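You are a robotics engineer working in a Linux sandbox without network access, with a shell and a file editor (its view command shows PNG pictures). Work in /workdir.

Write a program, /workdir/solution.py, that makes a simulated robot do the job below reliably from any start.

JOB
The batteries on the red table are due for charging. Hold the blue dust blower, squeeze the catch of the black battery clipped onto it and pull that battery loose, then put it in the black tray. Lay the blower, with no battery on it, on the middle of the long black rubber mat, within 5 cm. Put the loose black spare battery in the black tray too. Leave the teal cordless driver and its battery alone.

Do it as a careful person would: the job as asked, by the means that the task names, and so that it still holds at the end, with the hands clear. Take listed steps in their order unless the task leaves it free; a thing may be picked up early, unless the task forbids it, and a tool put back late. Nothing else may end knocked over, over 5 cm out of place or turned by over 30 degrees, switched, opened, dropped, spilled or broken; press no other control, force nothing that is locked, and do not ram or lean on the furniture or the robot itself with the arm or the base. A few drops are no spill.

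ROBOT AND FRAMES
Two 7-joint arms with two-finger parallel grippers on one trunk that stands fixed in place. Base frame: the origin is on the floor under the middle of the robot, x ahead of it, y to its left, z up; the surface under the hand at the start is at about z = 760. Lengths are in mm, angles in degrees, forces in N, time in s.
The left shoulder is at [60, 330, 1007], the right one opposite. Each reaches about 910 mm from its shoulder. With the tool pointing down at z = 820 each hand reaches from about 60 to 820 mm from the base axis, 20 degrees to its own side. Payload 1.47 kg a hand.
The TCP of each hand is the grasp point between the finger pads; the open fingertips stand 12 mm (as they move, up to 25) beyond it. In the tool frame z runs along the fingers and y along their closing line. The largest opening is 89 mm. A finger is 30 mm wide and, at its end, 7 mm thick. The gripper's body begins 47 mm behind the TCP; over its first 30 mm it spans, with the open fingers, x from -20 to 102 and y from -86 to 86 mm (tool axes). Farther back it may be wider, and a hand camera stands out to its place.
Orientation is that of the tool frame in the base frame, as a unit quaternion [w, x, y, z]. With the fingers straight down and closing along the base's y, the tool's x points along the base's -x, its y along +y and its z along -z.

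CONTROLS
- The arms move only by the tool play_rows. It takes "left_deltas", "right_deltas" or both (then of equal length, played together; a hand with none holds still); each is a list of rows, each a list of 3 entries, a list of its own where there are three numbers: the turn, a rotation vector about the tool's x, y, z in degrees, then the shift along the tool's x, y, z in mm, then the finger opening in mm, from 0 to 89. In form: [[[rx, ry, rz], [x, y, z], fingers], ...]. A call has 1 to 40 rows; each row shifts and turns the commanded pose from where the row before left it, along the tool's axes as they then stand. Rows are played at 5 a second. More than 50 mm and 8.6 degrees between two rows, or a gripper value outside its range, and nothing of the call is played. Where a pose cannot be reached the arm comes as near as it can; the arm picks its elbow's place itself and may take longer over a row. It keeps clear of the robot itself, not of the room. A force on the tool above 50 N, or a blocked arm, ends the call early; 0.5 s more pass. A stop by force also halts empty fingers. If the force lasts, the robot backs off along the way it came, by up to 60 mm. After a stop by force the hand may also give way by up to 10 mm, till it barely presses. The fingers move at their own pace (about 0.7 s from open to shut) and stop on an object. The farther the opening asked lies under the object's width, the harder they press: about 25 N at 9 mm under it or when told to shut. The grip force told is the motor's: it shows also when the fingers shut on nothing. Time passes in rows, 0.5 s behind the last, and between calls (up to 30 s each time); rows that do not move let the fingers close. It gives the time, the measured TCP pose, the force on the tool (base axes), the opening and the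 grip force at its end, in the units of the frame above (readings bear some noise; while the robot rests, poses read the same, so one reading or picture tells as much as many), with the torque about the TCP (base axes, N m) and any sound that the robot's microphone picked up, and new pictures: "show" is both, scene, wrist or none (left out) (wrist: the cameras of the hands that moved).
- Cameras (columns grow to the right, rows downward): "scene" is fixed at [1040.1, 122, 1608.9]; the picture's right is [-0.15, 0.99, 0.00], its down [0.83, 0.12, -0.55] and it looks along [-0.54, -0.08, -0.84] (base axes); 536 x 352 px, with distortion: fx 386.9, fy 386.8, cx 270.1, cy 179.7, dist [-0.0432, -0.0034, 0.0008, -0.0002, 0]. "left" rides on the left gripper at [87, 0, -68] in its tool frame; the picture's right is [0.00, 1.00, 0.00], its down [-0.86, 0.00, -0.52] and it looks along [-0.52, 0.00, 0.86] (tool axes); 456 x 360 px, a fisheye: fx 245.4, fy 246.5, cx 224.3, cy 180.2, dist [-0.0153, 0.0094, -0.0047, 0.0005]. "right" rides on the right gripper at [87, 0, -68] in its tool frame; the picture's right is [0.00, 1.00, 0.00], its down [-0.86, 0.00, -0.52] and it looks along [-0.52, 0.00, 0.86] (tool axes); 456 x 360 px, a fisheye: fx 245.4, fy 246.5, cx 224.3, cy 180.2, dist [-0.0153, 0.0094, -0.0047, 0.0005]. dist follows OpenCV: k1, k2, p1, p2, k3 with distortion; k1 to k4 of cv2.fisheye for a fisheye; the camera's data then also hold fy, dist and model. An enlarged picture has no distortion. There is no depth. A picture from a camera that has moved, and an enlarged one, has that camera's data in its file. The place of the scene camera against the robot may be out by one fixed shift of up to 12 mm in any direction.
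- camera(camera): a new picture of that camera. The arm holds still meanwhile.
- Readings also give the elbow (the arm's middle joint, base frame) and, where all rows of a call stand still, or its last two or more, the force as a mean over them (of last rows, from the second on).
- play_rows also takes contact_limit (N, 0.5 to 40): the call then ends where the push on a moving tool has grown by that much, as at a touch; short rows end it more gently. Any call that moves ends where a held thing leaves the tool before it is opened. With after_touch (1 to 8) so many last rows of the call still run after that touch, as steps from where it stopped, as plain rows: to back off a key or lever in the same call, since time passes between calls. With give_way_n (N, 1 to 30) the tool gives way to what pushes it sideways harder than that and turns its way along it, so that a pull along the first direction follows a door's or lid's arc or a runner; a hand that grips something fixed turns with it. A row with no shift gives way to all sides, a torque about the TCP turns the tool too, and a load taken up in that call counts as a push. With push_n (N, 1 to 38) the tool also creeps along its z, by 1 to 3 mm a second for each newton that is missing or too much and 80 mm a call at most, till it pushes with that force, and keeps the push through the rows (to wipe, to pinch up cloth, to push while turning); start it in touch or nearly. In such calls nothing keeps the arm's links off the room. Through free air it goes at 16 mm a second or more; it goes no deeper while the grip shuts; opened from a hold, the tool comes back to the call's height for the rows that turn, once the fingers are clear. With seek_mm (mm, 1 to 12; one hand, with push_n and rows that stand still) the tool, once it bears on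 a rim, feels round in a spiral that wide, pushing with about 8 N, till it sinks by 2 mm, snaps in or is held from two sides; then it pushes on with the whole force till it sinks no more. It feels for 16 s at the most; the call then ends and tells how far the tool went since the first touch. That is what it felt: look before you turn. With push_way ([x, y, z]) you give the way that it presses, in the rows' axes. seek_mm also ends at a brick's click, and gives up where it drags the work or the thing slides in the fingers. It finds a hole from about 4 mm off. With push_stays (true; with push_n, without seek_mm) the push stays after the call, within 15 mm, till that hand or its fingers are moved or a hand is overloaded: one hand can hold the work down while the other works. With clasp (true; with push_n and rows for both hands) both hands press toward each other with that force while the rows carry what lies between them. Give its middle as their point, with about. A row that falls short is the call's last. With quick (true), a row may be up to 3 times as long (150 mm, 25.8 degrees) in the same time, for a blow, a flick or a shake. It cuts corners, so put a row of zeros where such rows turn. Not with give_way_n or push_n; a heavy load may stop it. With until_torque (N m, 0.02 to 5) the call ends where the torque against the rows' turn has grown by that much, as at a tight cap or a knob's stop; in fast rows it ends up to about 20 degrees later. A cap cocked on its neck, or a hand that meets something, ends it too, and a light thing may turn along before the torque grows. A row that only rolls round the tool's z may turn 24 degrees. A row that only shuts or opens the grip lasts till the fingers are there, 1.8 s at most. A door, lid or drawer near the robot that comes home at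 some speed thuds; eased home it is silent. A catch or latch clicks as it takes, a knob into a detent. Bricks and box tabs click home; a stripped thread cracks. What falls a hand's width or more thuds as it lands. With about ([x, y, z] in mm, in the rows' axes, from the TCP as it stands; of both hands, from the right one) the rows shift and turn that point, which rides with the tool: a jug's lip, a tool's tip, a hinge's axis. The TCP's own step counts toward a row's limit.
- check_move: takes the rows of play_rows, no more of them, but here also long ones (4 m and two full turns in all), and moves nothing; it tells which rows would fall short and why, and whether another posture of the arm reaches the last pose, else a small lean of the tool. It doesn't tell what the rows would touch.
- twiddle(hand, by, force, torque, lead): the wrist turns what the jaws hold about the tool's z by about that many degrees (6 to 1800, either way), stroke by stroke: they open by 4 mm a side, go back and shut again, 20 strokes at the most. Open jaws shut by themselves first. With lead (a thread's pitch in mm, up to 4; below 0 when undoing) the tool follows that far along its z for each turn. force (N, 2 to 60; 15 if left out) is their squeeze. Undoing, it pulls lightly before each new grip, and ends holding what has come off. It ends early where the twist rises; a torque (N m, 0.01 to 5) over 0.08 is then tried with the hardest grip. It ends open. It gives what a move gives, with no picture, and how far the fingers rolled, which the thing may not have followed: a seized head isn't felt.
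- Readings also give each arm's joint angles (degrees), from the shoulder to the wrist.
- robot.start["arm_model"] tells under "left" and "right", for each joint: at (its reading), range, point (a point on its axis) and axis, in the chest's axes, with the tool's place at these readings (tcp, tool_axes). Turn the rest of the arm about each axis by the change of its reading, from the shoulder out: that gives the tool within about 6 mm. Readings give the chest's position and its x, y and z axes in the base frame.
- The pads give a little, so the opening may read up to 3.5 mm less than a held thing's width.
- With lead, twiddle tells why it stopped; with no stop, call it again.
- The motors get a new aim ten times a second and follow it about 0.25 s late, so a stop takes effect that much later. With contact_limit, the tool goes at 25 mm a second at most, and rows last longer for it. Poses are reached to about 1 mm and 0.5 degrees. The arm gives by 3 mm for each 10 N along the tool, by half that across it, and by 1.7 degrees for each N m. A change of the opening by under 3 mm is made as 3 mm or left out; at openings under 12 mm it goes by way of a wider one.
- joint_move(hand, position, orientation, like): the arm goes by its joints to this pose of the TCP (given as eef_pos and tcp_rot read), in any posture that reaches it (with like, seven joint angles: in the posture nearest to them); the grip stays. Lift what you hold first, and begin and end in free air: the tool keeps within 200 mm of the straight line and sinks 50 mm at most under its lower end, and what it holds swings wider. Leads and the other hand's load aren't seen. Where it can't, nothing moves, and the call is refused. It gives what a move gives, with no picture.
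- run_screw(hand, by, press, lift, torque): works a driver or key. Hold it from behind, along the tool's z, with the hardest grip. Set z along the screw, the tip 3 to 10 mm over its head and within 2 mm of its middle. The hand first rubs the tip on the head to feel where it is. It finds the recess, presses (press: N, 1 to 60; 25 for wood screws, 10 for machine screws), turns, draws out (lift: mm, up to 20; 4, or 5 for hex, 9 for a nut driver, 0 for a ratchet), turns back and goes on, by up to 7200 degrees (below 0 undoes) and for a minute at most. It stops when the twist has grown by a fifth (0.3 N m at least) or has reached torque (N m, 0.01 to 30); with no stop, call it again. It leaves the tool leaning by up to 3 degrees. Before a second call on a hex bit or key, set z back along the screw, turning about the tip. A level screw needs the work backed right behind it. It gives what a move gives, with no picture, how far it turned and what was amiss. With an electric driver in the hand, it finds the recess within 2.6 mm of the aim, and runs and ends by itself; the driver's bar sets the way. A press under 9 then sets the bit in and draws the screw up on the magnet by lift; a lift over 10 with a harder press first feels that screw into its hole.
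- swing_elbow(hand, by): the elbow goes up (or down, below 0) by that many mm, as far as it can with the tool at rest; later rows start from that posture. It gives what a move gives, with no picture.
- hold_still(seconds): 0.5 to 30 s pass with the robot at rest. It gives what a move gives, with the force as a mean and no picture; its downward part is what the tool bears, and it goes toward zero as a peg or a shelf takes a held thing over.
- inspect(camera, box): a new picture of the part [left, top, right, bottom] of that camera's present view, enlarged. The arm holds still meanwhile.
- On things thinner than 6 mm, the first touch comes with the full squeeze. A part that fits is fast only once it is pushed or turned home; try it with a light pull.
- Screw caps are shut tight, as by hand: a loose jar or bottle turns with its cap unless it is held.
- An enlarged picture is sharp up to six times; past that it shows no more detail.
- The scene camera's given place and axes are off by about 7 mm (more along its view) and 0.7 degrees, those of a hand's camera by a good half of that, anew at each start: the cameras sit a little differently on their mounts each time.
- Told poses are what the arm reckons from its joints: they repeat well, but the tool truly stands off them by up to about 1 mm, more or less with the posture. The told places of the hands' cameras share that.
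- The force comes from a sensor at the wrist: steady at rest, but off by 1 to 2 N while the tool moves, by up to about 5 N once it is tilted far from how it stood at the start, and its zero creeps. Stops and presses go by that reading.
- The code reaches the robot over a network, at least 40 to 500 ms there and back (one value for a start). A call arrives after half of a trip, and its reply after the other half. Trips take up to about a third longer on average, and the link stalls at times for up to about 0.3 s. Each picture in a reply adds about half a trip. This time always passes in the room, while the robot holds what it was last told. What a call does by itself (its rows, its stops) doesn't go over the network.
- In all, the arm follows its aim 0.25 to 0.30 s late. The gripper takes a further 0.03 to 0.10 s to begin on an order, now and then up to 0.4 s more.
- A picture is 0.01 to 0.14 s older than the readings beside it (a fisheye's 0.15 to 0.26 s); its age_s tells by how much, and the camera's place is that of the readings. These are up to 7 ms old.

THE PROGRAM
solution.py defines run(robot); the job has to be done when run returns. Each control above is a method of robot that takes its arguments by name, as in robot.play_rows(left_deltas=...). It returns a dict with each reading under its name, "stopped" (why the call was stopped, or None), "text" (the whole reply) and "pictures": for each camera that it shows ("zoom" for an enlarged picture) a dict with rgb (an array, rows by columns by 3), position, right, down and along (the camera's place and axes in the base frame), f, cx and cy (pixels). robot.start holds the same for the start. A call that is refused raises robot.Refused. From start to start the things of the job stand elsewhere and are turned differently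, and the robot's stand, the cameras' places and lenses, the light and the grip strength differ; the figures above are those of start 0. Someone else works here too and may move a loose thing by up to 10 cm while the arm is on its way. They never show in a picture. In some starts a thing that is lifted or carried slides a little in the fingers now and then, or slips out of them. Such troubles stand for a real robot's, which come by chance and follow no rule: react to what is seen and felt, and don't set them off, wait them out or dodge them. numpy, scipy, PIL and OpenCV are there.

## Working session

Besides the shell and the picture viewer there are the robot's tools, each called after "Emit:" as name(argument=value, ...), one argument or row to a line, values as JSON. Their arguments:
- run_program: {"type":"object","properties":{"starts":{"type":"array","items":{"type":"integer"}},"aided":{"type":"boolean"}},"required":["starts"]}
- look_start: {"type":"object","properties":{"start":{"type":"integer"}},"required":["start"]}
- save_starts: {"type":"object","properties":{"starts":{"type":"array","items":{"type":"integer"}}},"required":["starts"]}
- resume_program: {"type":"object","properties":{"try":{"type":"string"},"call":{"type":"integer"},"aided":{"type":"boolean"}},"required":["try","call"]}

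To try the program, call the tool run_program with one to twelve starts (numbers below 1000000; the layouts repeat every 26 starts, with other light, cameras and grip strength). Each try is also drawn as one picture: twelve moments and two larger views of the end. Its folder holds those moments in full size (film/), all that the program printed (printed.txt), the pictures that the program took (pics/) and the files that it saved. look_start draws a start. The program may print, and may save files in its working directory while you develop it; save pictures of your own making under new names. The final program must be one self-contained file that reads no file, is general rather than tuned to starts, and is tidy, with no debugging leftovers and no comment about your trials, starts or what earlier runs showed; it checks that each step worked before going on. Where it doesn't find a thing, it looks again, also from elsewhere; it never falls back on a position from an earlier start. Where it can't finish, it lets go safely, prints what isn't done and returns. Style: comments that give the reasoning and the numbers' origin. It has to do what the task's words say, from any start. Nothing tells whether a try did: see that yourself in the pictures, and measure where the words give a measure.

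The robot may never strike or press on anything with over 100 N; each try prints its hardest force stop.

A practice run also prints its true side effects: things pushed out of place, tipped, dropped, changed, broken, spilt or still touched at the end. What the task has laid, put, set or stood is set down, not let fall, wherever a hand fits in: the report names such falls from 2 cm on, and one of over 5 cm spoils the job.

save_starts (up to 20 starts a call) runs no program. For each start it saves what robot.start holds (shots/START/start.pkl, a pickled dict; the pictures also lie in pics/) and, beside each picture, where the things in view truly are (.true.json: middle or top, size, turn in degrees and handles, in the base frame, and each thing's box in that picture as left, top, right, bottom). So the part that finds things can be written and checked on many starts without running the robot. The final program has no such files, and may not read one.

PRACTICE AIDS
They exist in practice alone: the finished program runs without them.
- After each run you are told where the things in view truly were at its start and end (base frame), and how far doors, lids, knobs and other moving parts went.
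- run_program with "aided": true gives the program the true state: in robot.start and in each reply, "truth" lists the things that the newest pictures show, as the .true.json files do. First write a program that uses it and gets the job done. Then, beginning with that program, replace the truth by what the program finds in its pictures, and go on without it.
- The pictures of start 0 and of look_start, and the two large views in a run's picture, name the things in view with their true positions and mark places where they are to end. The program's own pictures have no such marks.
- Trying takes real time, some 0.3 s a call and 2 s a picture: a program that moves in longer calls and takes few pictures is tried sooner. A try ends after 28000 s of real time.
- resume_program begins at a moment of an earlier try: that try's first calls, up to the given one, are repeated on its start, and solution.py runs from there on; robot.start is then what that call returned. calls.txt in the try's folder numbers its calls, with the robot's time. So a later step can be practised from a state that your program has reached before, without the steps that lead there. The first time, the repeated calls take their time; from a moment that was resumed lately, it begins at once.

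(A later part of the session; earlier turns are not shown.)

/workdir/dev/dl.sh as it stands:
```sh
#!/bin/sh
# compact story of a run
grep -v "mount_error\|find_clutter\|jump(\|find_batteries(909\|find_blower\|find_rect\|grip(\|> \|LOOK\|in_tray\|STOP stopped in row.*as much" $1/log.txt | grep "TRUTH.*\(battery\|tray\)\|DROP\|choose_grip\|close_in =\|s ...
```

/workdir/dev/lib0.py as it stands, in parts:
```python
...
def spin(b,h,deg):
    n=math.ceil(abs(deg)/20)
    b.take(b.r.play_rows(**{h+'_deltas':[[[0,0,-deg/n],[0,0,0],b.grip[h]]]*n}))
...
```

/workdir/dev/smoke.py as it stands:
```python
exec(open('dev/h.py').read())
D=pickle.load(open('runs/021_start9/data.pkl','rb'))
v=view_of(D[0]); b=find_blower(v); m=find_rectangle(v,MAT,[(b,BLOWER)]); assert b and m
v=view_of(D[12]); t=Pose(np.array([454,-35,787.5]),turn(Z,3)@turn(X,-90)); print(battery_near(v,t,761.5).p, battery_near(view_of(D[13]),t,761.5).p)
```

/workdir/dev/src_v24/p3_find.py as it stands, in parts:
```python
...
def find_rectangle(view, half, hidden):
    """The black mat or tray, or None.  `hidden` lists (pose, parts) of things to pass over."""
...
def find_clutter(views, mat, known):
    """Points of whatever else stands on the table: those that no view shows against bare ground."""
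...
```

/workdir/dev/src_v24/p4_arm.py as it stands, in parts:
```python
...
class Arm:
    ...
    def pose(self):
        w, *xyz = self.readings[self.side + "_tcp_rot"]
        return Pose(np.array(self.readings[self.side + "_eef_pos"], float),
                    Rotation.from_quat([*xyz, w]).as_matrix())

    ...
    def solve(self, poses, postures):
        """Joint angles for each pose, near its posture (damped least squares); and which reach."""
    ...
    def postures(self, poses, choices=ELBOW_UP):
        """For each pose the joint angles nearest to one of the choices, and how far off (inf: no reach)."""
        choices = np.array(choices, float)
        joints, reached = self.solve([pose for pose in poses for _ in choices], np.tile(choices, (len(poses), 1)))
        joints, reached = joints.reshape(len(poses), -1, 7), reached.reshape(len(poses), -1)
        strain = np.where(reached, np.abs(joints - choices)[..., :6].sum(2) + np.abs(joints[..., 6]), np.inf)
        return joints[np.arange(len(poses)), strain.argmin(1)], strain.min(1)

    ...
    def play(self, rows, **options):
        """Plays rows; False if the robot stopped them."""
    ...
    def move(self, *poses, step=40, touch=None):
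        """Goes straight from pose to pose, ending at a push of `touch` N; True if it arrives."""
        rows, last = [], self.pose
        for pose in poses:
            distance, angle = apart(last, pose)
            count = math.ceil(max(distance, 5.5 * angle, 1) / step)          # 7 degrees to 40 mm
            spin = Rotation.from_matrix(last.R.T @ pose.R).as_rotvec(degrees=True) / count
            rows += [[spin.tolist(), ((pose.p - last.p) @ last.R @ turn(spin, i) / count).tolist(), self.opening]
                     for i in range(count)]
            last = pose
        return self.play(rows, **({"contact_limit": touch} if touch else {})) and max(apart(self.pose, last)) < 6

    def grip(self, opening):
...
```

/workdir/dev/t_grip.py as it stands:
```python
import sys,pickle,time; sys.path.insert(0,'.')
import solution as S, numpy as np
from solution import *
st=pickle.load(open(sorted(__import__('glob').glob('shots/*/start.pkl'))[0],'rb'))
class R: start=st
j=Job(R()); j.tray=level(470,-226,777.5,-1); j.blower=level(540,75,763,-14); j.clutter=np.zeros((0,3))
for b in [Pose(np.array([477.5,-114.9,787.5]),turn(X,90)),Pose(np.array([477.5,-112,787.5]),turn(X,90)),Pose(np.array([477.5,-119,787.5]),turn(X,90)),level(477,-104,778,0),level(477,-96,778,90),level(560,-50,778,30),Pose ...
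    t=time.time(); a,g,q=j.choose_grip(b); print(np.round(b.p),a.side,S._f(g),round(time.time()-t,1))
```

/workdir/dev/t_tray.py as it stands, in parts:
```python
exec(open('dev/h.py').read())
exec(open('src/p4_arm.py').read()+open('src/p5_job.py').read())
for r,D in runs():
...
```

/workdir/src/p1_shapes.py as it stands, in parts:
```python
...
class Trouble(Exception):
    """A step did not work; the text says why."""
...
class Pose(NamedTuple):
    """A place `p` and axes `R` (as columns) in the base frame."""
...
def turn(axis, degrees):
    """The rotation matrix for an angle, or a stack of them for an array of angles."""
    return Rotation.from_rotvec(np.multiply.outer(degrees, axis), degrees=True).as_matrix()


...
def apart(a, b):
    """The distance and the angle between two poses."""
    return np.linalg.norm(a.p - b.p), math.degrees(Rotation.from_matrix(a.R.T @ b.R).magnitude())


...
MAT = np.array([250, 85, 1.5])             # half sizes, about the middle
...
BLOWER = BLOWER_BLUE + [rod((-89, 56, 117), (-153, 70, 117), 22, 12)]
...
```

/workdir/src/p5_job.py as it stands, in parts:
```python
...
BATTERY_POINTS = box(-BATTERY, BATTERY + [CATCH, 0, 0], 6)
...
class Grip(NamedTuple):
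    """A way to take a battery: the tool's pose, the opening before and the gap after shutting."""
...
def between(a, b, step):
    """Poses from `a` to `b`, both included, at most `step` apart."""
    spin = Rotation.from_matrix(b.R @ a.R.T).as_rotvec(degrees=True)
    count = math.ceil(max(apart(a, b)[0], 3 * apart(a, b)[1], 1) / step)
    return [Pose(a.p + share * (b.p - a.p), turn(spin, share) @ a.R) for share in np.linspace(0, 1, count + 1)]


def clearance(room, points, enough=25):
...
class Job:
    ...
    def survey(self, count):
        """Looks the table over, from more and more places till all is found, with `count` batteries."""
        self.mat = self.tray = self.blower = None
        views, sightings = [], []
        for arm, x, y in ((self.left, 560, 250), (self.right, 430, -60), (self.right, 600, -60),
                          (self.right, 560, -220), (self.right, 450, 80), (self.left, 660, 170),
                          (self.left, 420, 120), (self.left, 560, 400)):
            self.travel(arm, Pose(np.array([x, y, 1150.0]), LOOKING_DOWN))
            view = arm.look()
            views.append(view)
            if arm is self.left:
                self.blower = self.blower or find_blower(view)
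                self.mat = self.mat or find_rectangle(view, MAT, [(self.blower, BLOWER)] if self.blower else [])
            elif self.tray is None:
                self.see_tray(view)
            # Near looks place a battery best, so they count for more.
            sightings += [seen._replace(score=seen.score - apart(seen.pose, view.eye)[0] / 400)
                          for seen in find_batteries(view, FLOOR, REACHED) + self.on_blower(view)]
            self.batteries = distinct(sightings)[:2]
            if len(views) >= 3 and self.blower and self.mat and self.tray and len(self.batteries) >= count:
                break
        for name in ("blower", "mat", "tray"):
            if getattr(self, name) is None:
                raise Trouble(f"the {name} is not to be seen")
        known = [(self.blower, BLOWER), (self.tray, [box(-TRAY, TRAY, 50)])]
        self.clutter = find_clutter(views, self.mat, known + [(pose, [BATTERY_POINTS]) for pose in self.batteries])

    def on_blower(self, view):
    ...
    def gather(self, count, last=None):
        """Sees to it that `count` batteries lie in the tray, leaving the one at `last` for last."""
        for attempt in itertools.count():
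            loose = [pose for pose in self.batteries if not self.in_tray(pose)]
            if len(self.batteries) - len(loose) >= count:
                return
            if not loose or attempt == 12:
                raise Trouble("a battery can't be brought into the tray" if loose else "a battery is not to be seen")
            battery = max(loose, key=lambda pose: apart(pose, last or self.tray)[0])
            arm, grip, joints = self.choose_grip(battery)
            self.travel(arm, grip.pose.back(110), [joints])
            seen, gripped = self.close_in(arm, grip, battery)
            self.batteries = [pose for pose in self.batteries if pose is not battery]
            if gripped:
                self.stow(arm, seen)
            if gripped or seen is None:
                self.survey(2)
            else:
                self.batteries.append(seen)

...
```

```bash
cd /workdir; python - <<'E'
def edit(p,*pairs):
    s=open(p).read()
    for a,b in pairs:
        assert s.count(a)==1,a
        s=s.replace(a,b)
    open(p,'w').write(s)
edit('src/p4_arm.py',
('''        joints, reached = self.solve([pose for pose in poses for _ in choices], np.tile(choices, (len(poses), 1)))
''','''        joints, reached = self.solve([pose for pose in poses for _ in choices],
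                                     np.tile(choices, (len(poses), 1)))
'''),
('''            rows += [[spin.tolist(), ((pose.p - last.p) @ last.R @ turn(spin, i) / count).tolist(), self.opening]
                     for i in range(count)]
''','''            shift = (pose.p - last.p) @ last.R / count
            rows += [[spin.tolist(), (shift @ turn(spin, i)).tolist(), self.opening] for i in range(count)]
'''),
('''        return self.play(rows, **({"contact_limit": touch} if touch else {})) and max(apart(self.pose, last)) < 6
''','''        options = {"contact_limit": touch} if touch else {}
        return self.play(rows, **options) and max(apart(self.pose, last)) < 6
'''))
edit('src/p5_job.py',
('''    return [Pose(a.p + share * (b.p - a.p), turn(spin, share) @ a.R) for share in np.linspace(0, 1, count + 1)]
''','''    return [Pose(a.p + share * (b.p - a.p), turn(spin, share) @ a.R)
            for share in np.linspace(0, 1, count + 1)]
'''),
('''                self.mat = self.mat or find_rectangle(view, MAT, [(self.blower, BLOWER)] if self.blower else [])
''','''                hidden = [(self.blower, BLOWER)] if self.blower else []
                self.mat = self.mat or find_rectangle(view, MAT, hidden)
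'''),
('''        self.clutter = find_clutter(views, self.mat, known + [(pose, [BATTERY_POINTS]) for pose in self.batteries])
''','''        known += [(pose, [BATTERY_POINTS]) for pose in self.batteries]
        self.clutter = find_clutter(views, self.mat, known)
'''),
('''            if not loose or attempt == 12:
                raise Trouble("a battery can't be brought into the tray" if loose else "a battery is not to be seen")
''','''            if not loose:
                raise Trouble("a battery is not to be seen")
            if attempt == 12:
                raise Trouble("a battery can't be brought into the tray")
'''))
E
awk 'length>110{print FILENAME":"FNR": "length}' src/*.py; dev/build.sh dev/tail.py dev/drop.py; python dev/smoke.py; python dev/t_grip.py | head -2
```

```text
1272 solution.py
[455.9 -41.5 787.5] [454.3 -44.  787.5]
[ 478. -115.  788.] right Grip(<480.0 -106.9 797.5 h90.0 z[0.0, 0.0, -1.0]> w73) 0.4
[ 478. -112.  788.] right Grip(<480.0 -104.0 797.5 h90.0 z[0.0, 0.0, -1.0]> w73) 0.4
```

Emit:
run_program(
  starts=[8,0,7,17],
  aided=true,
)

```text
start 8: the program ran to its end; ended at 579 s after 218 calls; force stops 0; side effects: ticket tray was pushed out of place; picture: runs/025_start8/film.png
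truly, at the start (base frame, mm): dust blower middle [700.0, 164.0, 836.0], turned -98.0 degrees; blower battery pack middle [750.0, 121.0, 926.0], turned -98.0 degrees; ticket tray top [470.0, -220.0, 763.0], turned -90.0 degrees; rubber bench mat middle [585.0, 115.0, 761.0], turned -86.0 degrees; spare battery pack middle [475.0, -36.0, 777.0], turned -60.0 degrees; ticket tray middle [470.0, -220.0, 777.0], turned -90.0 degrees; spare battery pack release catch middle [507.0, -18.0, 778.0], turned to -0.0 degrees (shut 0.0, open 14.0)
truly, at the end (base frame, mm): dust blower middle [569.0, 130.0, 836.0], turned -102.0 degrees; blower battery pack middle [337.0, -276.0, 795.0], turned -75.0 degrees; ticket tray top [396.0, -334.0, 776.0], turned -92.0 degrees; rubber bench mat middle [586.0, 115.0, 761.0], turned -86.0 degrees; spare battery pack middle [439.0, -336.0, 794.0], turned -90.0 degrees; spare battery pack release catch middle [475.0, -336.0, 796.0], turned to -0.0 degrees (shut 0.0, open 14.0); blower battery pack release catch middle [364.0, -300.0, 798.0], turned to -0.0 degrees (shut 0.0, open 14.0); ticket tray middle [395.0, -333.0, 791.0], turned -92.0 degrees; axial fan middle [509.0, -424.0, 771.0], turned -76.0 degrees; loose lamp door middle [450.0, -553.0, 770.0], turned -94.0 degrees; dust blower trigger middle [621.0, 167.0, 836.0], slid to -0.0 (shut 0.0, open 5.0)
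truly, parts that move: spare battery pack release catch turns from 0 (shut) to 14 (open) degrees: -0 at the start, -0 to -0 on the way, -0 at the end; blower battery pack release catch turns from 0 (shut) to 14 (open) degrees: -0 at the start, -0 to 14 on the way, -0 at the end; dust blower trigger slides from 0 (shut) to 5 (open) mm: -0 at the start, -0 to -0 on the way, -0 at the end

start 0: the program ran to its end; ended at 420 s after 162 calls; force stops 0; side effects: none; picture: runs/025_start0/film.png
truly, at the start (base frame, mm): dust blower middle [700.0, 214.0, 836.0], turned -98.0 degrees; blower battery pack middle [750.0, 171.0, 926.0], turned -98.0 degrees; ticket tray top [470.0, -170.0, 763.0], turned -90.0 degrees; rubber bench mat middle [585.0, 165.0, 761.0], turned -86.0 degrees; spare battery pack middle [623.0, -22.0, 777.0], turned -6.0 degrees; ticket tray middle [470.0, -170.0, 777.0], turned -90.0 degrees; spare battery pack release catch middle [627.0, 14.0, 778.0], turned to -0.0 degrees (shut 0.0, open 14.0); dust blower trigger middle [750.0, 254.0, 836.0], slid to -0.0 (shut 0.0, open 5.0); blower battery pack release catch middle [787.0, 166.0, 927.0], turned to -0.0 degrees (shut 0.0, open 14.0); axial fan middle [510.0, -370.0, 771.0], turned -75.0 degrees
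truly, at the end (base frame, mm): dust blower middle [573.0, 183.0, 836.0], turned -102.0 degrees; blower battery pack middle [424.0, -170.0, 780.0], turned -165.0 degrees; ticket tray top [470.0, -170.0, 763.0], turned -90.0 degrees; rubber bench mat middle [586.0, 165.0, 761.0], turned -86.0 degrees; spare battery pack middle [516.0, -145.0, 780.0], turned 14.0 degrees; axial fan middle [510.0, -370.0, 771.0], turned -75.0 degrees; dust blower trigger middle [626.0, 219.0, 836.0], slid to -0.0 (shut 0.0, open 5.0); loose lamp door middle [450.0, -503.0, 770.0], turned -94.0 degrees; blower battery pack release catch middle [433.0, -206.0, 781.0], turned to -0.0 degrees (shut 0.0, open 14.0); spare battery pack release catch middle [524.0, -181.0, 779.0], turned to -0.0 degrees (shut 0.0, open 14.0); ticket tray middle [470.0, -170.0, 777.0], turned -90.0 degrees; white lamp carton middle [450.0, -630.0, 788.0], turned -94.0 degrees; main board middle [650.0, -440.0, 767.0], turned -10.0 degrees
truly, parts that move: spare battery pack release catch turns from 0 (shut) to 14 (open) degrees: -0 at the start, -0 to -0 on the way, -0 at the end; dust blower trigger slides from 0 (shut) to 5 (open) mm: -0 at the start, -0 to -0 on the way, -0 at the end; blower battery pack release catch turns from 0 (shut) to 14 (open) degrees: -0 at the start, -0 to 13.3 on the way, -0 at the end

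start 7: the program ran to its end; ended at 471 s after 183 calls; force stops 0; side effects: none; picture: runs/025_start7/film.png
truly, at the start (base frame, mm): dust blower middle [750.0, 214.0, 836.0], turned -98.0 degrees; blower battery pack middle [800.0, 171.0, 926.0], turned -98.0 degrees; ticket tray top [520.0, -170.0, 763.0], turned -90.0 degrees; rubber bench mat middle [635.0, 165.0, 761.0], turned -86.0 degrees; spare battery pack middle [727.0, 15.0, 777.0], turned 56.0 degrees; ticket tray middle [520.0, -170.0, 777.0], turned -90.0 degrees; spare battery pack release catch middle [697.0, 36.0, 778.0], turned to -0.0 degrees (shut 0.0, open 14.0)
truly, at the end (base frame, mm): dust blower middle [621.0, 182.0, 836.0], turned -101.0 degrees; blower battery pack middle [474.0, -176.0, 780.0], turned 116.0 degrees; ticket tray top [520.0, -170.0, 763.0], turned -90.0 degrees; rubber bench mat middle [635.0, 165.0, 761.0], turned -86.0 degrees; spare battery pack middle [584.0, -174.0, 780.0], turned 83.0 degrees; axial fan middle [560.0, -370.0, 771.0], turned -75.0 degrees; loose lamp door middle [500.0, -503.0, 770.0], turned -94.0 degrees; dust blower trigger middle [673.0, 220.0, 836.0], slid to -0.0 (shut 0.0, open 5.0); blower battery pack release catch middle [508.0, -160.0, 779.0], turned to -0.0 degrees (shut 0.0, open 14.0); spare battery pack release catch middle [548.0, -170.0, 781.0], turned to -0.0 degrees (shut 0.0, open 14.0); ticket tray middle [520.0, -170.0, 777.0], turned -90.0 degrees; white lamp carton middle [500.0, -630.0, 788.0], turned -94.0 degrees
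truly, parts that move: spare battery pack release catch turns from 0 (shut) to 14 (open) degrees: -0 at the start, -0 to -0 on the way, -0 at the end; blower battery pack release catch turns from 0 (shut) to 14 (open) degrees: -0 at the start, -0 to 14 on the way, -0 at the end; dust blower trigger slides from 0 (shut) to 5 (open) mm: -0 at the start, -0 to -0 on the way, -0 at the end

start 17: the program ran to its end; ended at 355 s after 137 calls; force stops 0; side effects: none; picture: runs/025_start17/film.png
truly, at the start (base frame, mm): dust blower middle [700.0, 264.0, 836.0], turned -98.0 degrees; blower battery pack middle [750.0, 221.0, 926.0], turned -98.0 degrees; ticket tray top [470.0, -120.0, 763.0], turned -90.0 degrees; rubber bench mat middle [585.0, 215.0, 761.0], turned -86.0 degrees; spare battery pack middle [644.0, -7.0, 777.0], turned -5.0 degrees; ticket tray middle [470.0, -120.0, 777.0], turned -90.0 degrees; spare battery pack release catch middle [647.0, 29.0, 778.0], turned to -0.0 degrees (shut 0.0, open 14.0); axial fan middle [510.0, -320.0, 771.0], turned -75.0 degrees
truly, at the end (base frame, mm): dust blower middle [570.0, 230.0, 836.0], turned -104.0 degrees; blower battery pack middle [511.0, -130.0, 780.0], turned -60.0 degrees; ticket tray top [471.0, -119.0, 763.0], turned -90.0 degrees; rubber bench mat middle [585.0, 215.0, 761.0], turned -86.0 degrees; spare battery pack middle [549.0, -65.0, 797.0], turned -45.0 degrees; dust blower trigger middle [623.0, 265.0, 836.0], slid to -0.0 (shut 0.0, open 5.0); loose lamp door middle [450.0, -453.0, 770.0], turned -94.0 degrees; axial fan middle [510.0, -320.0, 771.0], turned -75.0 degrees; white lamp carton middle [450.0, -580.0, 788.0], turned -94.0 degrees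; main board middle [650.0, -390.0, 767.0], turned -10.0 degrees
truly, parts that move: spare battery pack release catch turns from 0 (shut) to 14 (open) degrees: -0 at the start, -0 to -0 on the way, -0 at the end; blower battery pack release catch turns from 0 (shut) to 14 (open) degrees: -0 at the start, -0 to 13.3 on the way, -0 at the end; dust blower trigger slides from 0 (shut) to 5 (open) mm: -0 at the start, -0 to -0 on the way, -0 at the end
```

```bash
cd /workdir; dev/dl.sh runs/025_start8; echo; dev/dl.sh runs/025_start17; cat runs/025_start8/printed.txt runs/025_start17/printed.txt
```

```text
b(750,121,926 h-8 t0) s(475,-36,777 h30 t0) t(470,-220,777 h0 t0) b(752,123,941 h-8 t0) b(711,108,931 h-10 t7) b(706,105,929 h-8 t4) b(695,101,926 h-7 t0) b(697,101,941 h-6 t0) b(649,89,940 h-8 t0) b(601,73,941 h-11 t0) b(554,63,940 h-12 t0) b(555,62,926 h-12 t0) ci[<553 63 926 h-12 z>, True] b(556,62,944 h-14 t3) b(554,64,970 h-14 t3) b(479,-104,855 h-14 t3) b(491,-95,868 h-42 t43) DROP at 9/15 turn 42 b(473,-108,786 h87 t90) t(470,-223,777 h0 t0) stow = False ci[<469 -130 787 h1 z[0.02, -1.0, -0.0]>, False] ci[<474 -111 787 h2 z[0.04, -1.0, -0.0]>, False] ci[<472 -108 787 h-10 z[0.19, 0.98, 0.0]>, False] b(471,-106,786 h245 t90) t(465,-218,778 h-3 t0) ci[<476 -107 787 h-3 z[0.06, 1.0, 0.0]>, True] b(471,-105,851 h169 t91) t(466,-217,841 h-3 t1) b(401,-217,853 h172 t91) t(395,-328,844 h-3 t1) b(401,-218,791 h13 t87) t(395,-331,791 h-3 t5) b(402,-217,786 h260 t90) t(395,-331,791 h-3 t6) stow = False ci[<404 -221 787 h-0 z[-0.01, -1.0, 0.0]>, False] t(396,-330,791 h-3 t7) b(402,-216,786 h263 t90) t(396,-330,792 h-3 t9) t(395,-331,791 h-3 t6) ci[<397 -238 787 h-1 z[-0.03, -1.0, 0.0]>, False] ci[<402 -218 787 h2 z[0.05, -1.0, 0.0]>, False] b(404,-218,786 h176 t90) ci[<402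 -218 787 h-1 z[-0.02, -1.0, 0.0]>, True] b(404,-219,852 h227 t90) t(394,-334,791 h-3 t6) b(368,-272,852 h171 t90) b(363,-277,865 h-51 t58) DROP at 4/8 turn 31 b(337,-275,795 h12 t86) t(395,-332,791 h-2 t6) b(337,-276,795 h15 t87) stow = False ci[<476 -33 778 h29 z>, True] s(475,-36,844 h30 t0) s(439,-336,843 h0 t0) s(439,-336,798 h0 t0) s(439,-336,794 h0 t6) stow = True 

b(750,221,926 h-8 t0) s(644,-7,777 h85 t0) t(470,-120,777 h0 t0) b(752,222,938 h-8 t0) b(702,208,941 h-9 t0) b(654,193,940 h-10 t0) b(607,180,939 h-11 t0) b(557,166,940 h-13 t0) b(556,165,927 h-13 t0) ci[<556 166 926 h-13 z>, True] b(559,166,945 h-13 t0) b(557,166,972 h-13 t0) b(505,50,857 h-13 t0) b(504,51,865 h-12 t4) DROP at 6/15 turn 2 b(482,61,777 h26 t0) stow = False ci[<481 59 778 h26 z>, True] b(483,60,844 h26 t0) b(515,-120,843 h26 t0) b(516,-120,780 h27 t0) stow = True ci[<644 -6 778 h85 z>, True] s(644,-7,843 h85 t0) s(555,-49,855 h53 t0) s(561,-48,862 h48 t23) DROP at 4/11 turn 18 b(511,-130,780 h30 t0) s(549,-65,797 h45 t90) stow = False 
```

```bash
cd /workdir; n=$(grep -n "stow = False" runs/025_start8/log.txt | head -1 | cut -d: -f1); tail -n +$n runs/025_start8/log.txt | grep -v "mount_error\|find_clutter\|jump(\|find_blower\|> \|in_tray" | cut -c1-210 | sed 's/ q\[.*//' | sed -n '14,100p'
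```

```text
survey = None cpu10.4
    LOOK 12
      find_batteries(761.5, [[343.2, -239.3], [603.2, 20.7]]) = [L1.72<474.1 -34.2 778.5 h29.7 z>, u0.85<472.4 -110.3 795.6 h6.7 z[0.06, -0.91, 0.4]>] cpu1.3
    LOOK 13
      find_batteries(761.5, [[344.1, -249.7], [604.1, 10.3]]) = [L1.59<473.7 -34.7 778.5 h29.6 z>] cpu1.3
      STOP stopped in row 3 (right hand): the force on the tool changed by as much as was asked; the commanded pose now lies on the
  close_in = [<469.9 -130.2 787.5 h1.2 z[0.02, -1.0, -0.0]>, False] cpu2.9
    LOOK 14
      find_batteries(761.5, [[339.9, -260.2], [599.9, -0.2]]) = [L1.55<477.6 -37.3 778.5 h30.3 z>, u1.08<474.7 -111.3 787.5 h2.5 z[0.04, -1.0, 0.0]>, u0.92<468.5 -114.0 778.5 h7.4 z[-0.0, 0.0, -1.0]>, u1.09<474
  close_in = [<474.4 -111.2 787.5 h2.4 z[0.04, -1.0, -0.0]>, False] cpu1.3
    LOOK 15
    LOOK 16
      find_batteries(761.5, [[342.8, -240.5], [602.8, 19.5]]) = [L0.90<476.0 -41.7 778.5 h31.0 z>, u0.98<475.2 -101.1 778.5 h-13.1 z[0.0, 0.0, -1.0]>, u0.98<472.9 -108.7 787.5 h-10.8 z[0.19, 0.98, 0.0]>, u0.89<
  close_in = [<472.9 -108.7 787.5 h-10.8 z[0.19, 0.98, 0.0]>, False] cpu3.0
    LOOK 17
      find_batteries(761.5, [[342.9, -238.7], [602.9, 21.3]]) = [L1.44<477.7 -38.0 778.5 h32.1 z>, u1.09<475.5 -109.0 787.5 h0.8 z[0.01, -1.0, 0.0]>, u0.95<467.5 -115.4 778.5 h8.6 z[-0.0, 0.0, -1.0]>, u1.04<474
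    LOOK 18
      find_batteries(761.5, [[345.0, -241.0], [605.0, 19.0]]) = [L1.23<478.2 -37.4 778.5 h31.0 z>, u1.11<475.5 -107.7 787.5 h-2.5 z[-0.04, -1.0, 0.0]>, u0.90<462.5 -113.0 778.5 h4.5 z[-0.0, 0.0, -1.0]>, u1.12<4
      TRUTH blower battery pack [471.0, -106.0, 786.0] h245.0 tilt90
      TRUTH ticket tray [465.0, -218.0, 778.0] h-3.0 tilt0
  close_in = [<476.0 -107.7 787.5 h-3.3 z[0.06, 1.0, 0.0]>, True] cpu3.0
    choose_slot(right, <476.0 -107.7 787.5 h-3.3 z[0.06, 1.0, 0.0]>) = <406.5 -217.8 789.0 h-3.3 z[0.06, 1.0, 0.0]>
        TRUTH blower battery pack [471.0, -105.0, 851.0] h169.0 tilt91
        TRUTH ticket tray [466.0, -217.0, 841.0] h-3.0 tilt1
        TRUTH blower battery pack [401.0, -217.0, 853.0] h172.0 tilt91
        TRUTH ticket tray [395.0, -328.0, 844.0] h-3.0 tilt1
    carry_battery = True
      STOP stopped in row 35 (right hand): the force on the tool changed by as much as was asked; the commanded pose now lies on th
      TRUTH blower battery pack [401.0, -218.0, 791.0] h13.0 tilt87
      TRUTH ticket tray [395.0, -331.0, 791.0] h-3.0 tilt5
      TRUTH blower battery pack [402.0, -217.0, 786.0] h260.0 tilt90
      TRUTH ticket tray [395.0, -331.0, 791.0] h-3.0 tilt6
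    LOOK 19
    find_rectangle([130.0, 95.0, 17.5], [[<585.7 114.4 761.5 h3.7 z>, [array(110, 3)]]]) = <395.5 -338.5 777.5 h-4.9 z>
      find_batteries(761.5, [[276.5, -347.8], [536.5, -87.8]]) = [u1.07<402.5 -218.9 787.5 h-1.5 z[-0.03, -1.0, -0.0]>, u0.90<397.8 -225.8 778.5 h-3.7 z[0.0, 0.0, -1.0]>, u1.01<402.8 -219.6 787.5 h-10.9 z[0.19,
  stow = False cpu1.8
    LOOK 20
    find_rectangle([250.0, 85.0, 1.5], [[<545.0 70.9 763.0 h-11.9 z>, [array(420, 3), array(92, 3), array(98, 3), array(128, 3) ..6]]]) = <589.0 112.3 761.5 h4.1 z>
    find_batteries(761.5, [[250, -550], [960, 500]]) = [u0.81<395.3 -240.7 778.5 h-10.6 z[0.0, 0.0, -1.0]>] cpu2.9
    find_batteries(909.0, [[481.0, 6.9], [609.0, 134.9]]) = []
    LOOK 21
    find_rectangle([130.0, 95.0, 17.5], [[<589.0 112.3 761.5 h4.1 z>, [array(110, 3)]]]) = <396.2 -333.7 777.5 h-4.3 z>
    find_batteries(761.5, [[250, -550], [960, 500]]) = [L1.73<475.5 -32.0 778.5 h29.2 z>, u0.80<402.6 -225.9 787.5 h1.7 z[0.03, -1.0, -0.0]>, u0.90<402.5 -218.5 793.0 h3.6 z[0.06, -0.88, 0.47]>] cpu2.9
    find_batteries(909.0, [[481.0, 6.9], [609.0, 134.9]]) = []
    LOOK 22
    find_batteries(761.5, [[250, -550], [960, 500]]) = [L1.74<476.1 -31.8 778.5 h30.2 z>, u0.95<401.2 -224.0 787.5 h9.0 z[0.16, -0.99, -0.0]>, u0.89<398.8 -230.3 778.5 h8.4 z[-0.0, 0.0, -1.0]>, u0.90<404.3 -215
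    find_batteries(909.0, [[481.0, 6.9], [609.0, 134.9]]) = []
  survey = None cpu10.6
    LOOK 23
      find_batteries(761.5, [[272.5, -348.5], [532.5, -88.5]]) = [u0.85<404.1 -221.3 787.5 h-0.5 z[-0.01, -1.0, 0.0]>] cpu1.7
  close_in = [<404.0 -221.3 787.5 h-0.6 z[-0.01, -1.0, 0.0]>, False] cpu2.0
    LOOK 24
      find_batteries(761.5, [[274.0, -351.3], [534.0, -91.3]]) = [u0.91<402.0 -219.5 794.7 h1.1 z[-0.01, -0.92, 0.39]>] cpu1.7
    LOOK 25
      find_batteries(761.5, [[272.6, -359.8], [532.6, -99.8]]) = [] cpu2.9
      TRUTH ticket tray [396.0, -330.0, 791.0] h-3.0 tilt7
      STOP stopped in row 4 (right hand): the force on the tool changed by as much as was asked; the commanded pose now lies on the
      TRUTH blower battery pack [402.0, -216.0, 786.0] h263.0 tilt90
      TRUTH ticket tray [396.0, -330.0, 792.0] h-3.0 tilt9
      TRUTH ticket tray [395.0, -331.0, 791.0] h-3.0 tilt6
  close_in = [<397.1 -238.7 787.5 h-1.7 z[-0.03, -1.0, 0.0]>, False] cpu5.0
    LOOK 26
      find_batteries(761.5, [[267.1, -368.7], [527.1, -108.7]]) = [u1.12<402.7 -218.3 787.5 h2.9 z[0.05, -1.0, 0.0]>, u0.96<396.8 -222.4 778.5 h4.4 z[-0.0, 0.0, -1.0]>, u1.13<403.2 -219.8 787.5 h-1.0 z[0.02, 1.
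  close_in = [<402.3 -218.3 787.5 h2.9 z[0.05, -1.0, 0.0]>, False] cpu1.9
    LOOK 27
      find_batteries(761.5, [[272.3, -348.3], [532.3, -88.3]]) = [u1.24<400.7 -217.2 787.5 h-3.4 z[-0.06, -1.0, -0.0]>, u0.97<398.5 -226.2 778.5 h0.5 z[0.0, 0.0, -1.0]>, u1.19<400.6 -218.2 787.5 h-6.9 z[0.12, 0
    LOOK 28
      find_batteries(761.5, [[270.7, -347.2], [530.7, -87.2]]) = [u1.27<402.6 -218.8 787.5 h-1.1 z[-0.02, -1.0, 0.0]>, u0.91<399.7 -222.7 778.5 h-1.3 z[0.0, 0.0, -1.0]>, u1.26<402.0 -219.2 787.5 h-2.4 z[0.04, 1
      TRUTH blower battery pack [404.0, -218.0, 786.0] h176.0 tilt90
  close_in = [<402.7 -218.8 787.5 h-1.3 z[-0.02, -1.0, 0.0]>, True] cpu3.8
    choose_slot(right, <402.7 -218.8 787.5 h-1.3 z[-0.02, -1.0, -0.0]>) = <331.4 -328.8 789.0 h-61.3 z[-0.88, -0.48, -0.0]>
        TRUTH blower battery pack [404.0, -219.0, 852.0] h227.0 tilt90
        TRUTH ticket tray [394.0, -334.0, 791.0] h-3.0 tilt6
        TRUTH blower battery pack [368.0, -272.0, 852.0] h171.0 tilt90
        TRUTH blower battery pack [363.0, -277.0, 865.0] h-51.0 tilt58
      DROP at 4/8 turn 31
        TRUTH blower battery pack [337.0, -275.0, 795.0] h12.0 tilt86
        TRUTH ticket tray [395.0, -332.0, 791.0] h-2.0 tilt6
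        TRUTH blower battery pack [337.0, -276.0, 795.0] h15.0 tilt87
    carry_battery = False
    LOOK 29
    find_rectangle([130.0, 95.0, 17.5], [[<589.0 112.3 761.5 h4.1 z>, [array(110, 3)]]]) = <390.2 -338.0 777.5 h-2.2 z>
      find_batteries(761.5, [[201.4, -458.8], [461.4, -198.8]]) = []
    battery_near(<331.4 -328.8 789.0 h-61.3 z[-0.88, -0.48, -0.0]>, 761.5, [<475.5 -32.0 778.5 h29.2 z>]) = None
  stow = False cpu1.3
    LOOK 30
    find_rectangle([250.0, 85.0, 1.5], [[<544.1 72.0 763.0 h-11.2 z>, [array(420, 3), array(92, 3), array(98, 3), array(128, 3) ..6]]]) = <586.9 115.0 761.5 h4.1 z>
```

```bash
cd /workdir; n=$(grep -n "stow = False" runs/025_start8/log.txt | head -1 | cut -d: -f1); tail -n +$n runs/025_start8/log.txt | grep "choose_grip\|find_rectangle(\[130\|battery_near\|grip(right, 0\|close_in =" | cut -c1-260 | sed 's/ q\[.*//' | head -22
```

```text
  find_rectangle([130.0, 95.0, 17.5], [[<585.7 114.4 761.5 h3.7 z>, [array(110, 3)]]]) = <471.5 -217.8 777.5 h-0.0 z>
  choose_grip(<473.2 -109.3 787.5 h7.9 z[0.14, -0.99, -0.0]>) = [right, Grip(<474.6 -101.0 797.5 h97.9 z[-0.0, -0.0, -1.0]> w73), [32.7, 16.2, -3.8, 127.5, 1.8, 36.4, -70.3]]
    battery_near(<473.2 -109.3 787.5 h7.9 z[0.14, -0.99, -0.0]>, 761.5, [<475.9 -32.0 778.5 h30.9 z>]) = <474.1 -119.7 787.5 h12.0 z[0.21, -0.98, -0.0]> cpu1.4
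    battery_near(<474.1 -119.7 787.5 h12.0 z[0.21, -0.98, -0.0]>, 761.5, [<475.9 -32.0 778.5 h30.9 z>]) = <469.9 -130.2 787.5 h1.2 z[0.02, -1.0, -0.0]> cpu1.4
  close_in = [<469.9 -130.2 787.5 h1.2 z[0.02, -1.0, -0.0]>, False] cpu2.9
  choose_grip(<469.9 -130.2 787.5 h1.2 z[0.02, -1.0, -0.0]>) = [right, Grip(<469.9 -130.2 797.5 h1.2 z[-0.0, 0.0, -1.0]> w34), [26.6, 13.5, -0.6, 131.4, 0.2, 35.2, 24.6]]
    battery_near(<469.9 -130.2 787.5 h1.2 z[0.02, -1.0, -0.0]>, 761.5, [<475.9 -32.0 778.5 h30.9 z>]) = <474.4 -111.2 787.5 h2.4 z[0.04, -1.0, -0.0]> cpu1.2
  close_in = [<474.4 -111.2 787.5 h2.4 z[0.04, -1.0, -0.0]>, False] cpu1.3
  choose_grip(<474.4 -111.2 787.5 h2.4 z[0.04, -1.0, -0.0]>) = [right, Grip(<476.6 -103.1 797.5 h-87.6 z[0.0, 0.0, -1.0]> w73), [24.2, 16.3, 4.4, 127.3, -2.1, 36.5, 117.7]]
    battery_near(<474.4 -111.2 787.5 h2.4 z[0.04, -1.0, -0.0]>, 761.5, [<475.9 -32.0 778.5 h30.9 z>]) = <472.8 -110.5 787.5 h1.5 z[0.03, -1.0, -0.0]> cpu1.3
    battery_near(<472.8 -110.5 787.5 h1.5 z[0.03, -1.0, -0.0]>, 761.5, [<475.9 -32.0 778.5 h30.9 z>]) = <472.9 -108.7 787.5 h-10.8 z[0.19, 0.98, 0.0]> cpu1.4
  close_in = [<472.9 -108.7 787.5 h-10.8 z[0.19, 0.98, 0.0]>, False] cpu3.0
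  choose_grip(<472.9 -108.7 787.5 h-10.8 z[0.19, 0.98, 0.0]>) = [right, Grip(<480.8 -110.2 797.5 h-10.8 z[0.0, 0.0, -1.0]> w34), [30.1, 16.3, -2.5, 127.2, 1.2, 36.5, 37.5]]
    battery_near(<472.9 -108.7 787.5 h-10.8 z[0.19, 0.98, 0.0]>, 761.5, [<475.9 -32.0 778.5 h30.9 z>]) = <475.0 -111.0 787.5 h-2.5 z[0.04, 1.0, 0.0]> cpu1.4
    battery_near(<475.0 -111.0 787.5 h-2.5 z[0.04, 1.0, 0.0]>, 761.5, [<475.9 -32.0 778.5 h30.9 z>]) = <476.0 -107.7 787.5 h-3.3 z[0.06, 1.0, 0.0]> cpu1.4
    grip(right, 0) = None | t252.1 <483.4 -108.2 797.3 h-3.2 z[-0.0, -0.0, -1.0]> F[-0.6, -0.7, 0.1] gap36.9
  close_in = [<476.0 -107.7 787.5 h-3.3 z[0.06, 1.0, 0.0]>, True] cpu3.0
    find_rectangle([130.0, 95.0, 17.5], [[<585.7 114.4 761.5 h3.7 z>, [array(110, 3)]]]) = <395.5 -338.5 777.5 h-4.9 z>
    battery_near(<406.5 -217.8 789.0 h-3.3 z[0.06, 1.0, 0.0]>, 761.5, [<475.9 -32.0 778.5 h30.9 z>]) = <402.8 -219.7 787.5 h-10.6 z[0.18, 0.98, 0.0]> cpu1.2
    find_rectangle([130.0, 95.0, 17.5], [[<589.0 112.3 761.5 h4.1 z>, [array(110, 3)]]]) = <396.2 -333.7 777.5 h-4.3 z>
  choose_grip(<402.5 -218.5 793.0 h3.6 z[0.06, -0.88, 0.47]>) = [right, Grip(<404.6 -212.1 804.9 h-3.0 z[-0.21, -0.64, -0.74]> w34), [35.4, 21.3, -1.7, 121.7, -25.2, 74.1, 47.0]]
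    battery_near(<402.5 -218.5 793.0 h3.6 z[0.06, -0.88, 0.47]>, 761.5, [<475.5 -32.0 778.5 h29.2 z>]) = <404.0 -221.3 787.5 h-0.6 z[-0.01, -1.0, 0.0]> cpu1.9
```

```bash
cd /workdir; for r in runs/025_start8 runs/025_start0 runs/025_start7 runs/025_start17 runs/023_start8; do echo $r; grep -A6 "grip(right, 0)\|> carry_battery" $r/log.txt | grep "grip(right, 0)\|step=5, touch=8" | sed -E 's/^ +//; s/\(.*\) = [A-Za-z]+ \|//; s/ q\[.*//; s/<.*>//' | tr '\n' ';'; echo; done; grep -n "" runs/025_start8/calls.txt | sed -n '48,66p'; grep -n "DROP\|stow = " runs/025_start8/log.txt | head -3; sed -n '108,120p' runs/025_start8/log.txt | cut -c1-60,100-220
```

```text
runs/025_start8
grip t90.0  F[-3.8, -1.7, 2.4] gap73.0;move t97.7  F[-1.2, -0.2, -2.8] gap73.0;grip t115.1  F[-2.0, -0.1, -1.4] gap0.0;grip t252.1  F[-0.6, -0.7, 0.1] gap36.9;move t255.8  F[0.1, -0.4, -5.3] gap36.9;grip t392.7  F[2.1, 1.0, 3.2] gap77.5;move t396.5  F[1.1, -0.4, -0.8] gap77.5;grip t405.2  F[1.5, -0.4, 0.9] gap0.0;grip t522.1  F[-0.6, -0.5, 0.8] gap52.1;move t525.8  F[-0.3, -0.5, -1.8] gap52.1;
runs/025_start0
grip t75.5  F[-3.9, -1.0, 1.8] gap72.8;move t82.0  F[-0.4, -0.2, -2.4] gap72.8;grip t89.2  F[-0.4, -0.4, -0.5] gap0.0;grip t149.5  F[-0.4, -0.3, 0.2] gap52.1;move t153.3  F[-0.3, -0.3, -2.1] gap52.1;grip t282.7  F[-0.6, -0.2, 0.0] gap52.1;move t286.4  F[-0.2, 0.1, -2.0] gap52.1;grip t295.8  F[0.3, -0.1, -0.4] gap0.0;grip t354.9  F[-0.1, 0.6, 1.4] gap52.1;move t358.7  F[-0.3, -0.8, -2.5] gap52.1;
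runs/025_start7
grip t93.1  F[-4.5, -1.3, 2.3] gap73.2;move t99.5  F[0.2, 0.0, -1.9] gap73.2;grip t108.1  F[0.8, 0.5, -0.1] gap0.0;grip t171.0  F[-0.3, -0.5, 0.3] gap52.0;move t175.2  F[0.1, -0.1, -1.9] gap52.0;grip t350.9  F[0.6, 0.1, 0.2] gap52.0;move t353.1  F[-0.4, 0.0, -0.3] gap24.4;grip t415.4  F[0.2, -0.2, 0.1] gap52.0;move t419.2  F[0.0, -0.1, -2.0] gap52.0;
runs/025_start17
grip t83.3  F[-3.1, -2.0, 1.5] gap72.9;move t90.4  F[-0.2, 0.5, -2.2] gap72.9;grip t105.8  F[-0.1, 0.0, -0.6] gap0.0;grip t169.5  F[0.0, 0.0, -0.5] gap52.0;move t173.3  F[0.2, -0.4, -2.7] gap52.0;grip t305.2  F[0.2, 0.2, -0.1] gap52.0;move t309.2  F[-0.2, -0.2, -2.4] gap52.0;grip t319.7  F[-0.2, 0.0, -0.1] gap0.0;
runs/023_start8
grip t73.1  F[-7.2, -2.6, 3.0] gap73.0;move t79.4  F[-1.2, -0.1, -2.5] gap73.0;grip t97.0  F[-1.8, -0.2, -1.4] gap0.0;grip t265.9  F[1.4, 1.0, 2.0] gap78.3;move t268.7  F[0.3, -0.2, 0.6] gap15.6;grip t331.6  F[-0.5, -0.4, 0.6] gap36.9;move t335.3  F[-0.2, -0.4, -4.8] gap36.9;grip t344.7  F[0.0, -0.4, 0.4] gap0.0;
48:48 109.3 s play_rows
49:49 111.5 s play_rows
50:50 112.7 s play_rows
51:51 113.5 s play_rows
52:52 115.1 s play_rows
53:53 116.3 s play_rows
54:54 119.4 s play_rows
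55:55 120.8 s play_rows
56:56 120.9 s camera
57:57 124.9 s play_rows
58:58 127.7 s play_rows
59:59 129.3 s play_rows
60:60 132.3 s joint_move
61:61 134.1 s play_rows
62:62 135.3 s play_rows
63:63 138.1 s joint_move
64:64 138.1 s camera
65:65 144.6 s joint_move
66:66 147.0 s joint_move
119:    DROP at 9/15 turn 42
133:stow = False cpu2.0
258:  stow = False cpu1.8
    TRUTH blower battery pack [554.0, 64.0, 970.0] h-14.0 ti
  move(right, <557.6 61.4 988.7 h70.3 z[-0.07, 0.53, -0.85]>.9 62.7 988.2 h70.3 z[-0.07, 0.52, -0.85]> F[-1.3, -0.2, -2.7] gap73.0 q[23, 22, 8, 92, 32, 57, -59]
unclip = <553.0 65.2 970.5 h-13.0 z>
> stow(right, <553.0 65.2 970.5 h-13.0 z>)
  choose_slot(right, <553.0 65.2 970.5 h-13.0 z>) = <427.0 -
  > carry_battery(right, <553.0 65.2 970.5 h-13.0 z>, <427.0
    move(right, <556.9 62.7 988.2 h70.3 z[-0.07, 0.52, -0.857.0 62.5 988.2 h70.3 z[-0.07, 0.52, -0.85]> F[-1.2, -0.2, -2.8] gap73.0 q[23, 22, 8, 92, 32, 57, -59]
      TRUTH blower battery pack [479.0, -104.0, 855.0] h-14.
    move(right, <548.5 44.1 982.9 h70.3 z[-0.07, 0.52, -0.8552, -0.85]>, <531.7 7.0 982.9 h70.3 z[-0.07, 0.52, -0.85]>, <523.3 -11.5 982.9 h70.3 z[-0.07, 0.52, -0.85]>, <514.9 -30.1
      TRUTH blower battery pack [491.0, -95.0, 868.0] h-42.0
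    move(right, <481.4 -104.6 881.3 h44.1 z[0.6, 0.72, -0.364.8 882.4 h44.0 z[0.59, 0.72, -0.36]> F[-2.0, -0.3, -3.3] gap73.0 q[11, 0, 7, 152, 135, 46, -156]
    DROP at 9/15 turn 42
      TRUTH blower battery pack [473.0, -108.0, 786.0] h87.0
```

```bash
cd /workdir; cat > dev/t_load.py <<'E'
import glob,re
out=[]
for f in sorted(glob.glob('runs/0[12][0-9]*/log.txt')):
    L=open(f).read().split('\n'); 
    F=lambda l: float(re.search(r'F\[[^,]*, [^,]*, ([-0-9.]+)\]',l).group(1))
    for i,l in enumerate(L):
        if 'choose_grip' in l and 'Grip(' in l:
            j=i+1; first=None; ok=False; near=None
            while j<len(L) and 'choose_grip' not in L[j]:
                if '> close_in' in L[j] and first is None: first=F(L[j+1]) if 'F[' in L[j+1] else None
                if 'touch=4' in L[j] and 'F[' in L[j] and not ok: near=F(L[j])
                if 'close_in =' in L[j]:
                    ok='True' in L[j]
                    if not ok: break
                if ok and 'step=5, touch=8' in L[j] and first is not None:
                    out.append((round(first-F(L[j]),1),round(near-F(L[j]),1))); break
                j+=1
print(sorted(o[0] for o in out)); print(sorted(o[1] for o in out))
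E
python dev/t_load.py
```

```text
[-0.5, 0.3, 0.5, 1.3, 1.6, 1.7, 1.7, 1.7, 1.7, 1.8, 1.8, 1.8, 1.8, 1.8, 1.8, 1.8, 1.8, 1.9, 1.9, 1.9, 1.9, 1.9, 2.0, 2.0, 2.0, 2.0, 2.0, 2.1, 2.1, 2.1, 2.1, 2.1, 2.1, 2.1, 2.1, 2.1, 2.1, 2.2, 2.2, 2.2, 2.2, 2.2, 2.3, 2.3, 2.3, 2.3, 2.4, 2.4, 5.1, 5.1]
[-0.1, 0.3, 0.7, 1.4, 1.7, 1.7, 1.8, 1.8, 1.8, 1.8, 1.8, 1.8, 1.8, 1.9, 1.9, 1.9, 1.9, 2.0, 2.0, 2.0, 2.0, 2.0, 2.0, 2.0, 2.0, 2.0, 2.0, 2.1, 2.1, 2.2, 2.2, 2.2, 2.2, 2.2, 2.2, 2.2, 2.3, 2.3, 2.3, 2.3, 2.4, 2.4, 2.4, 2.4, 2.4, 2.4, 2.5, 2.6, 5.0, 5.3]
```

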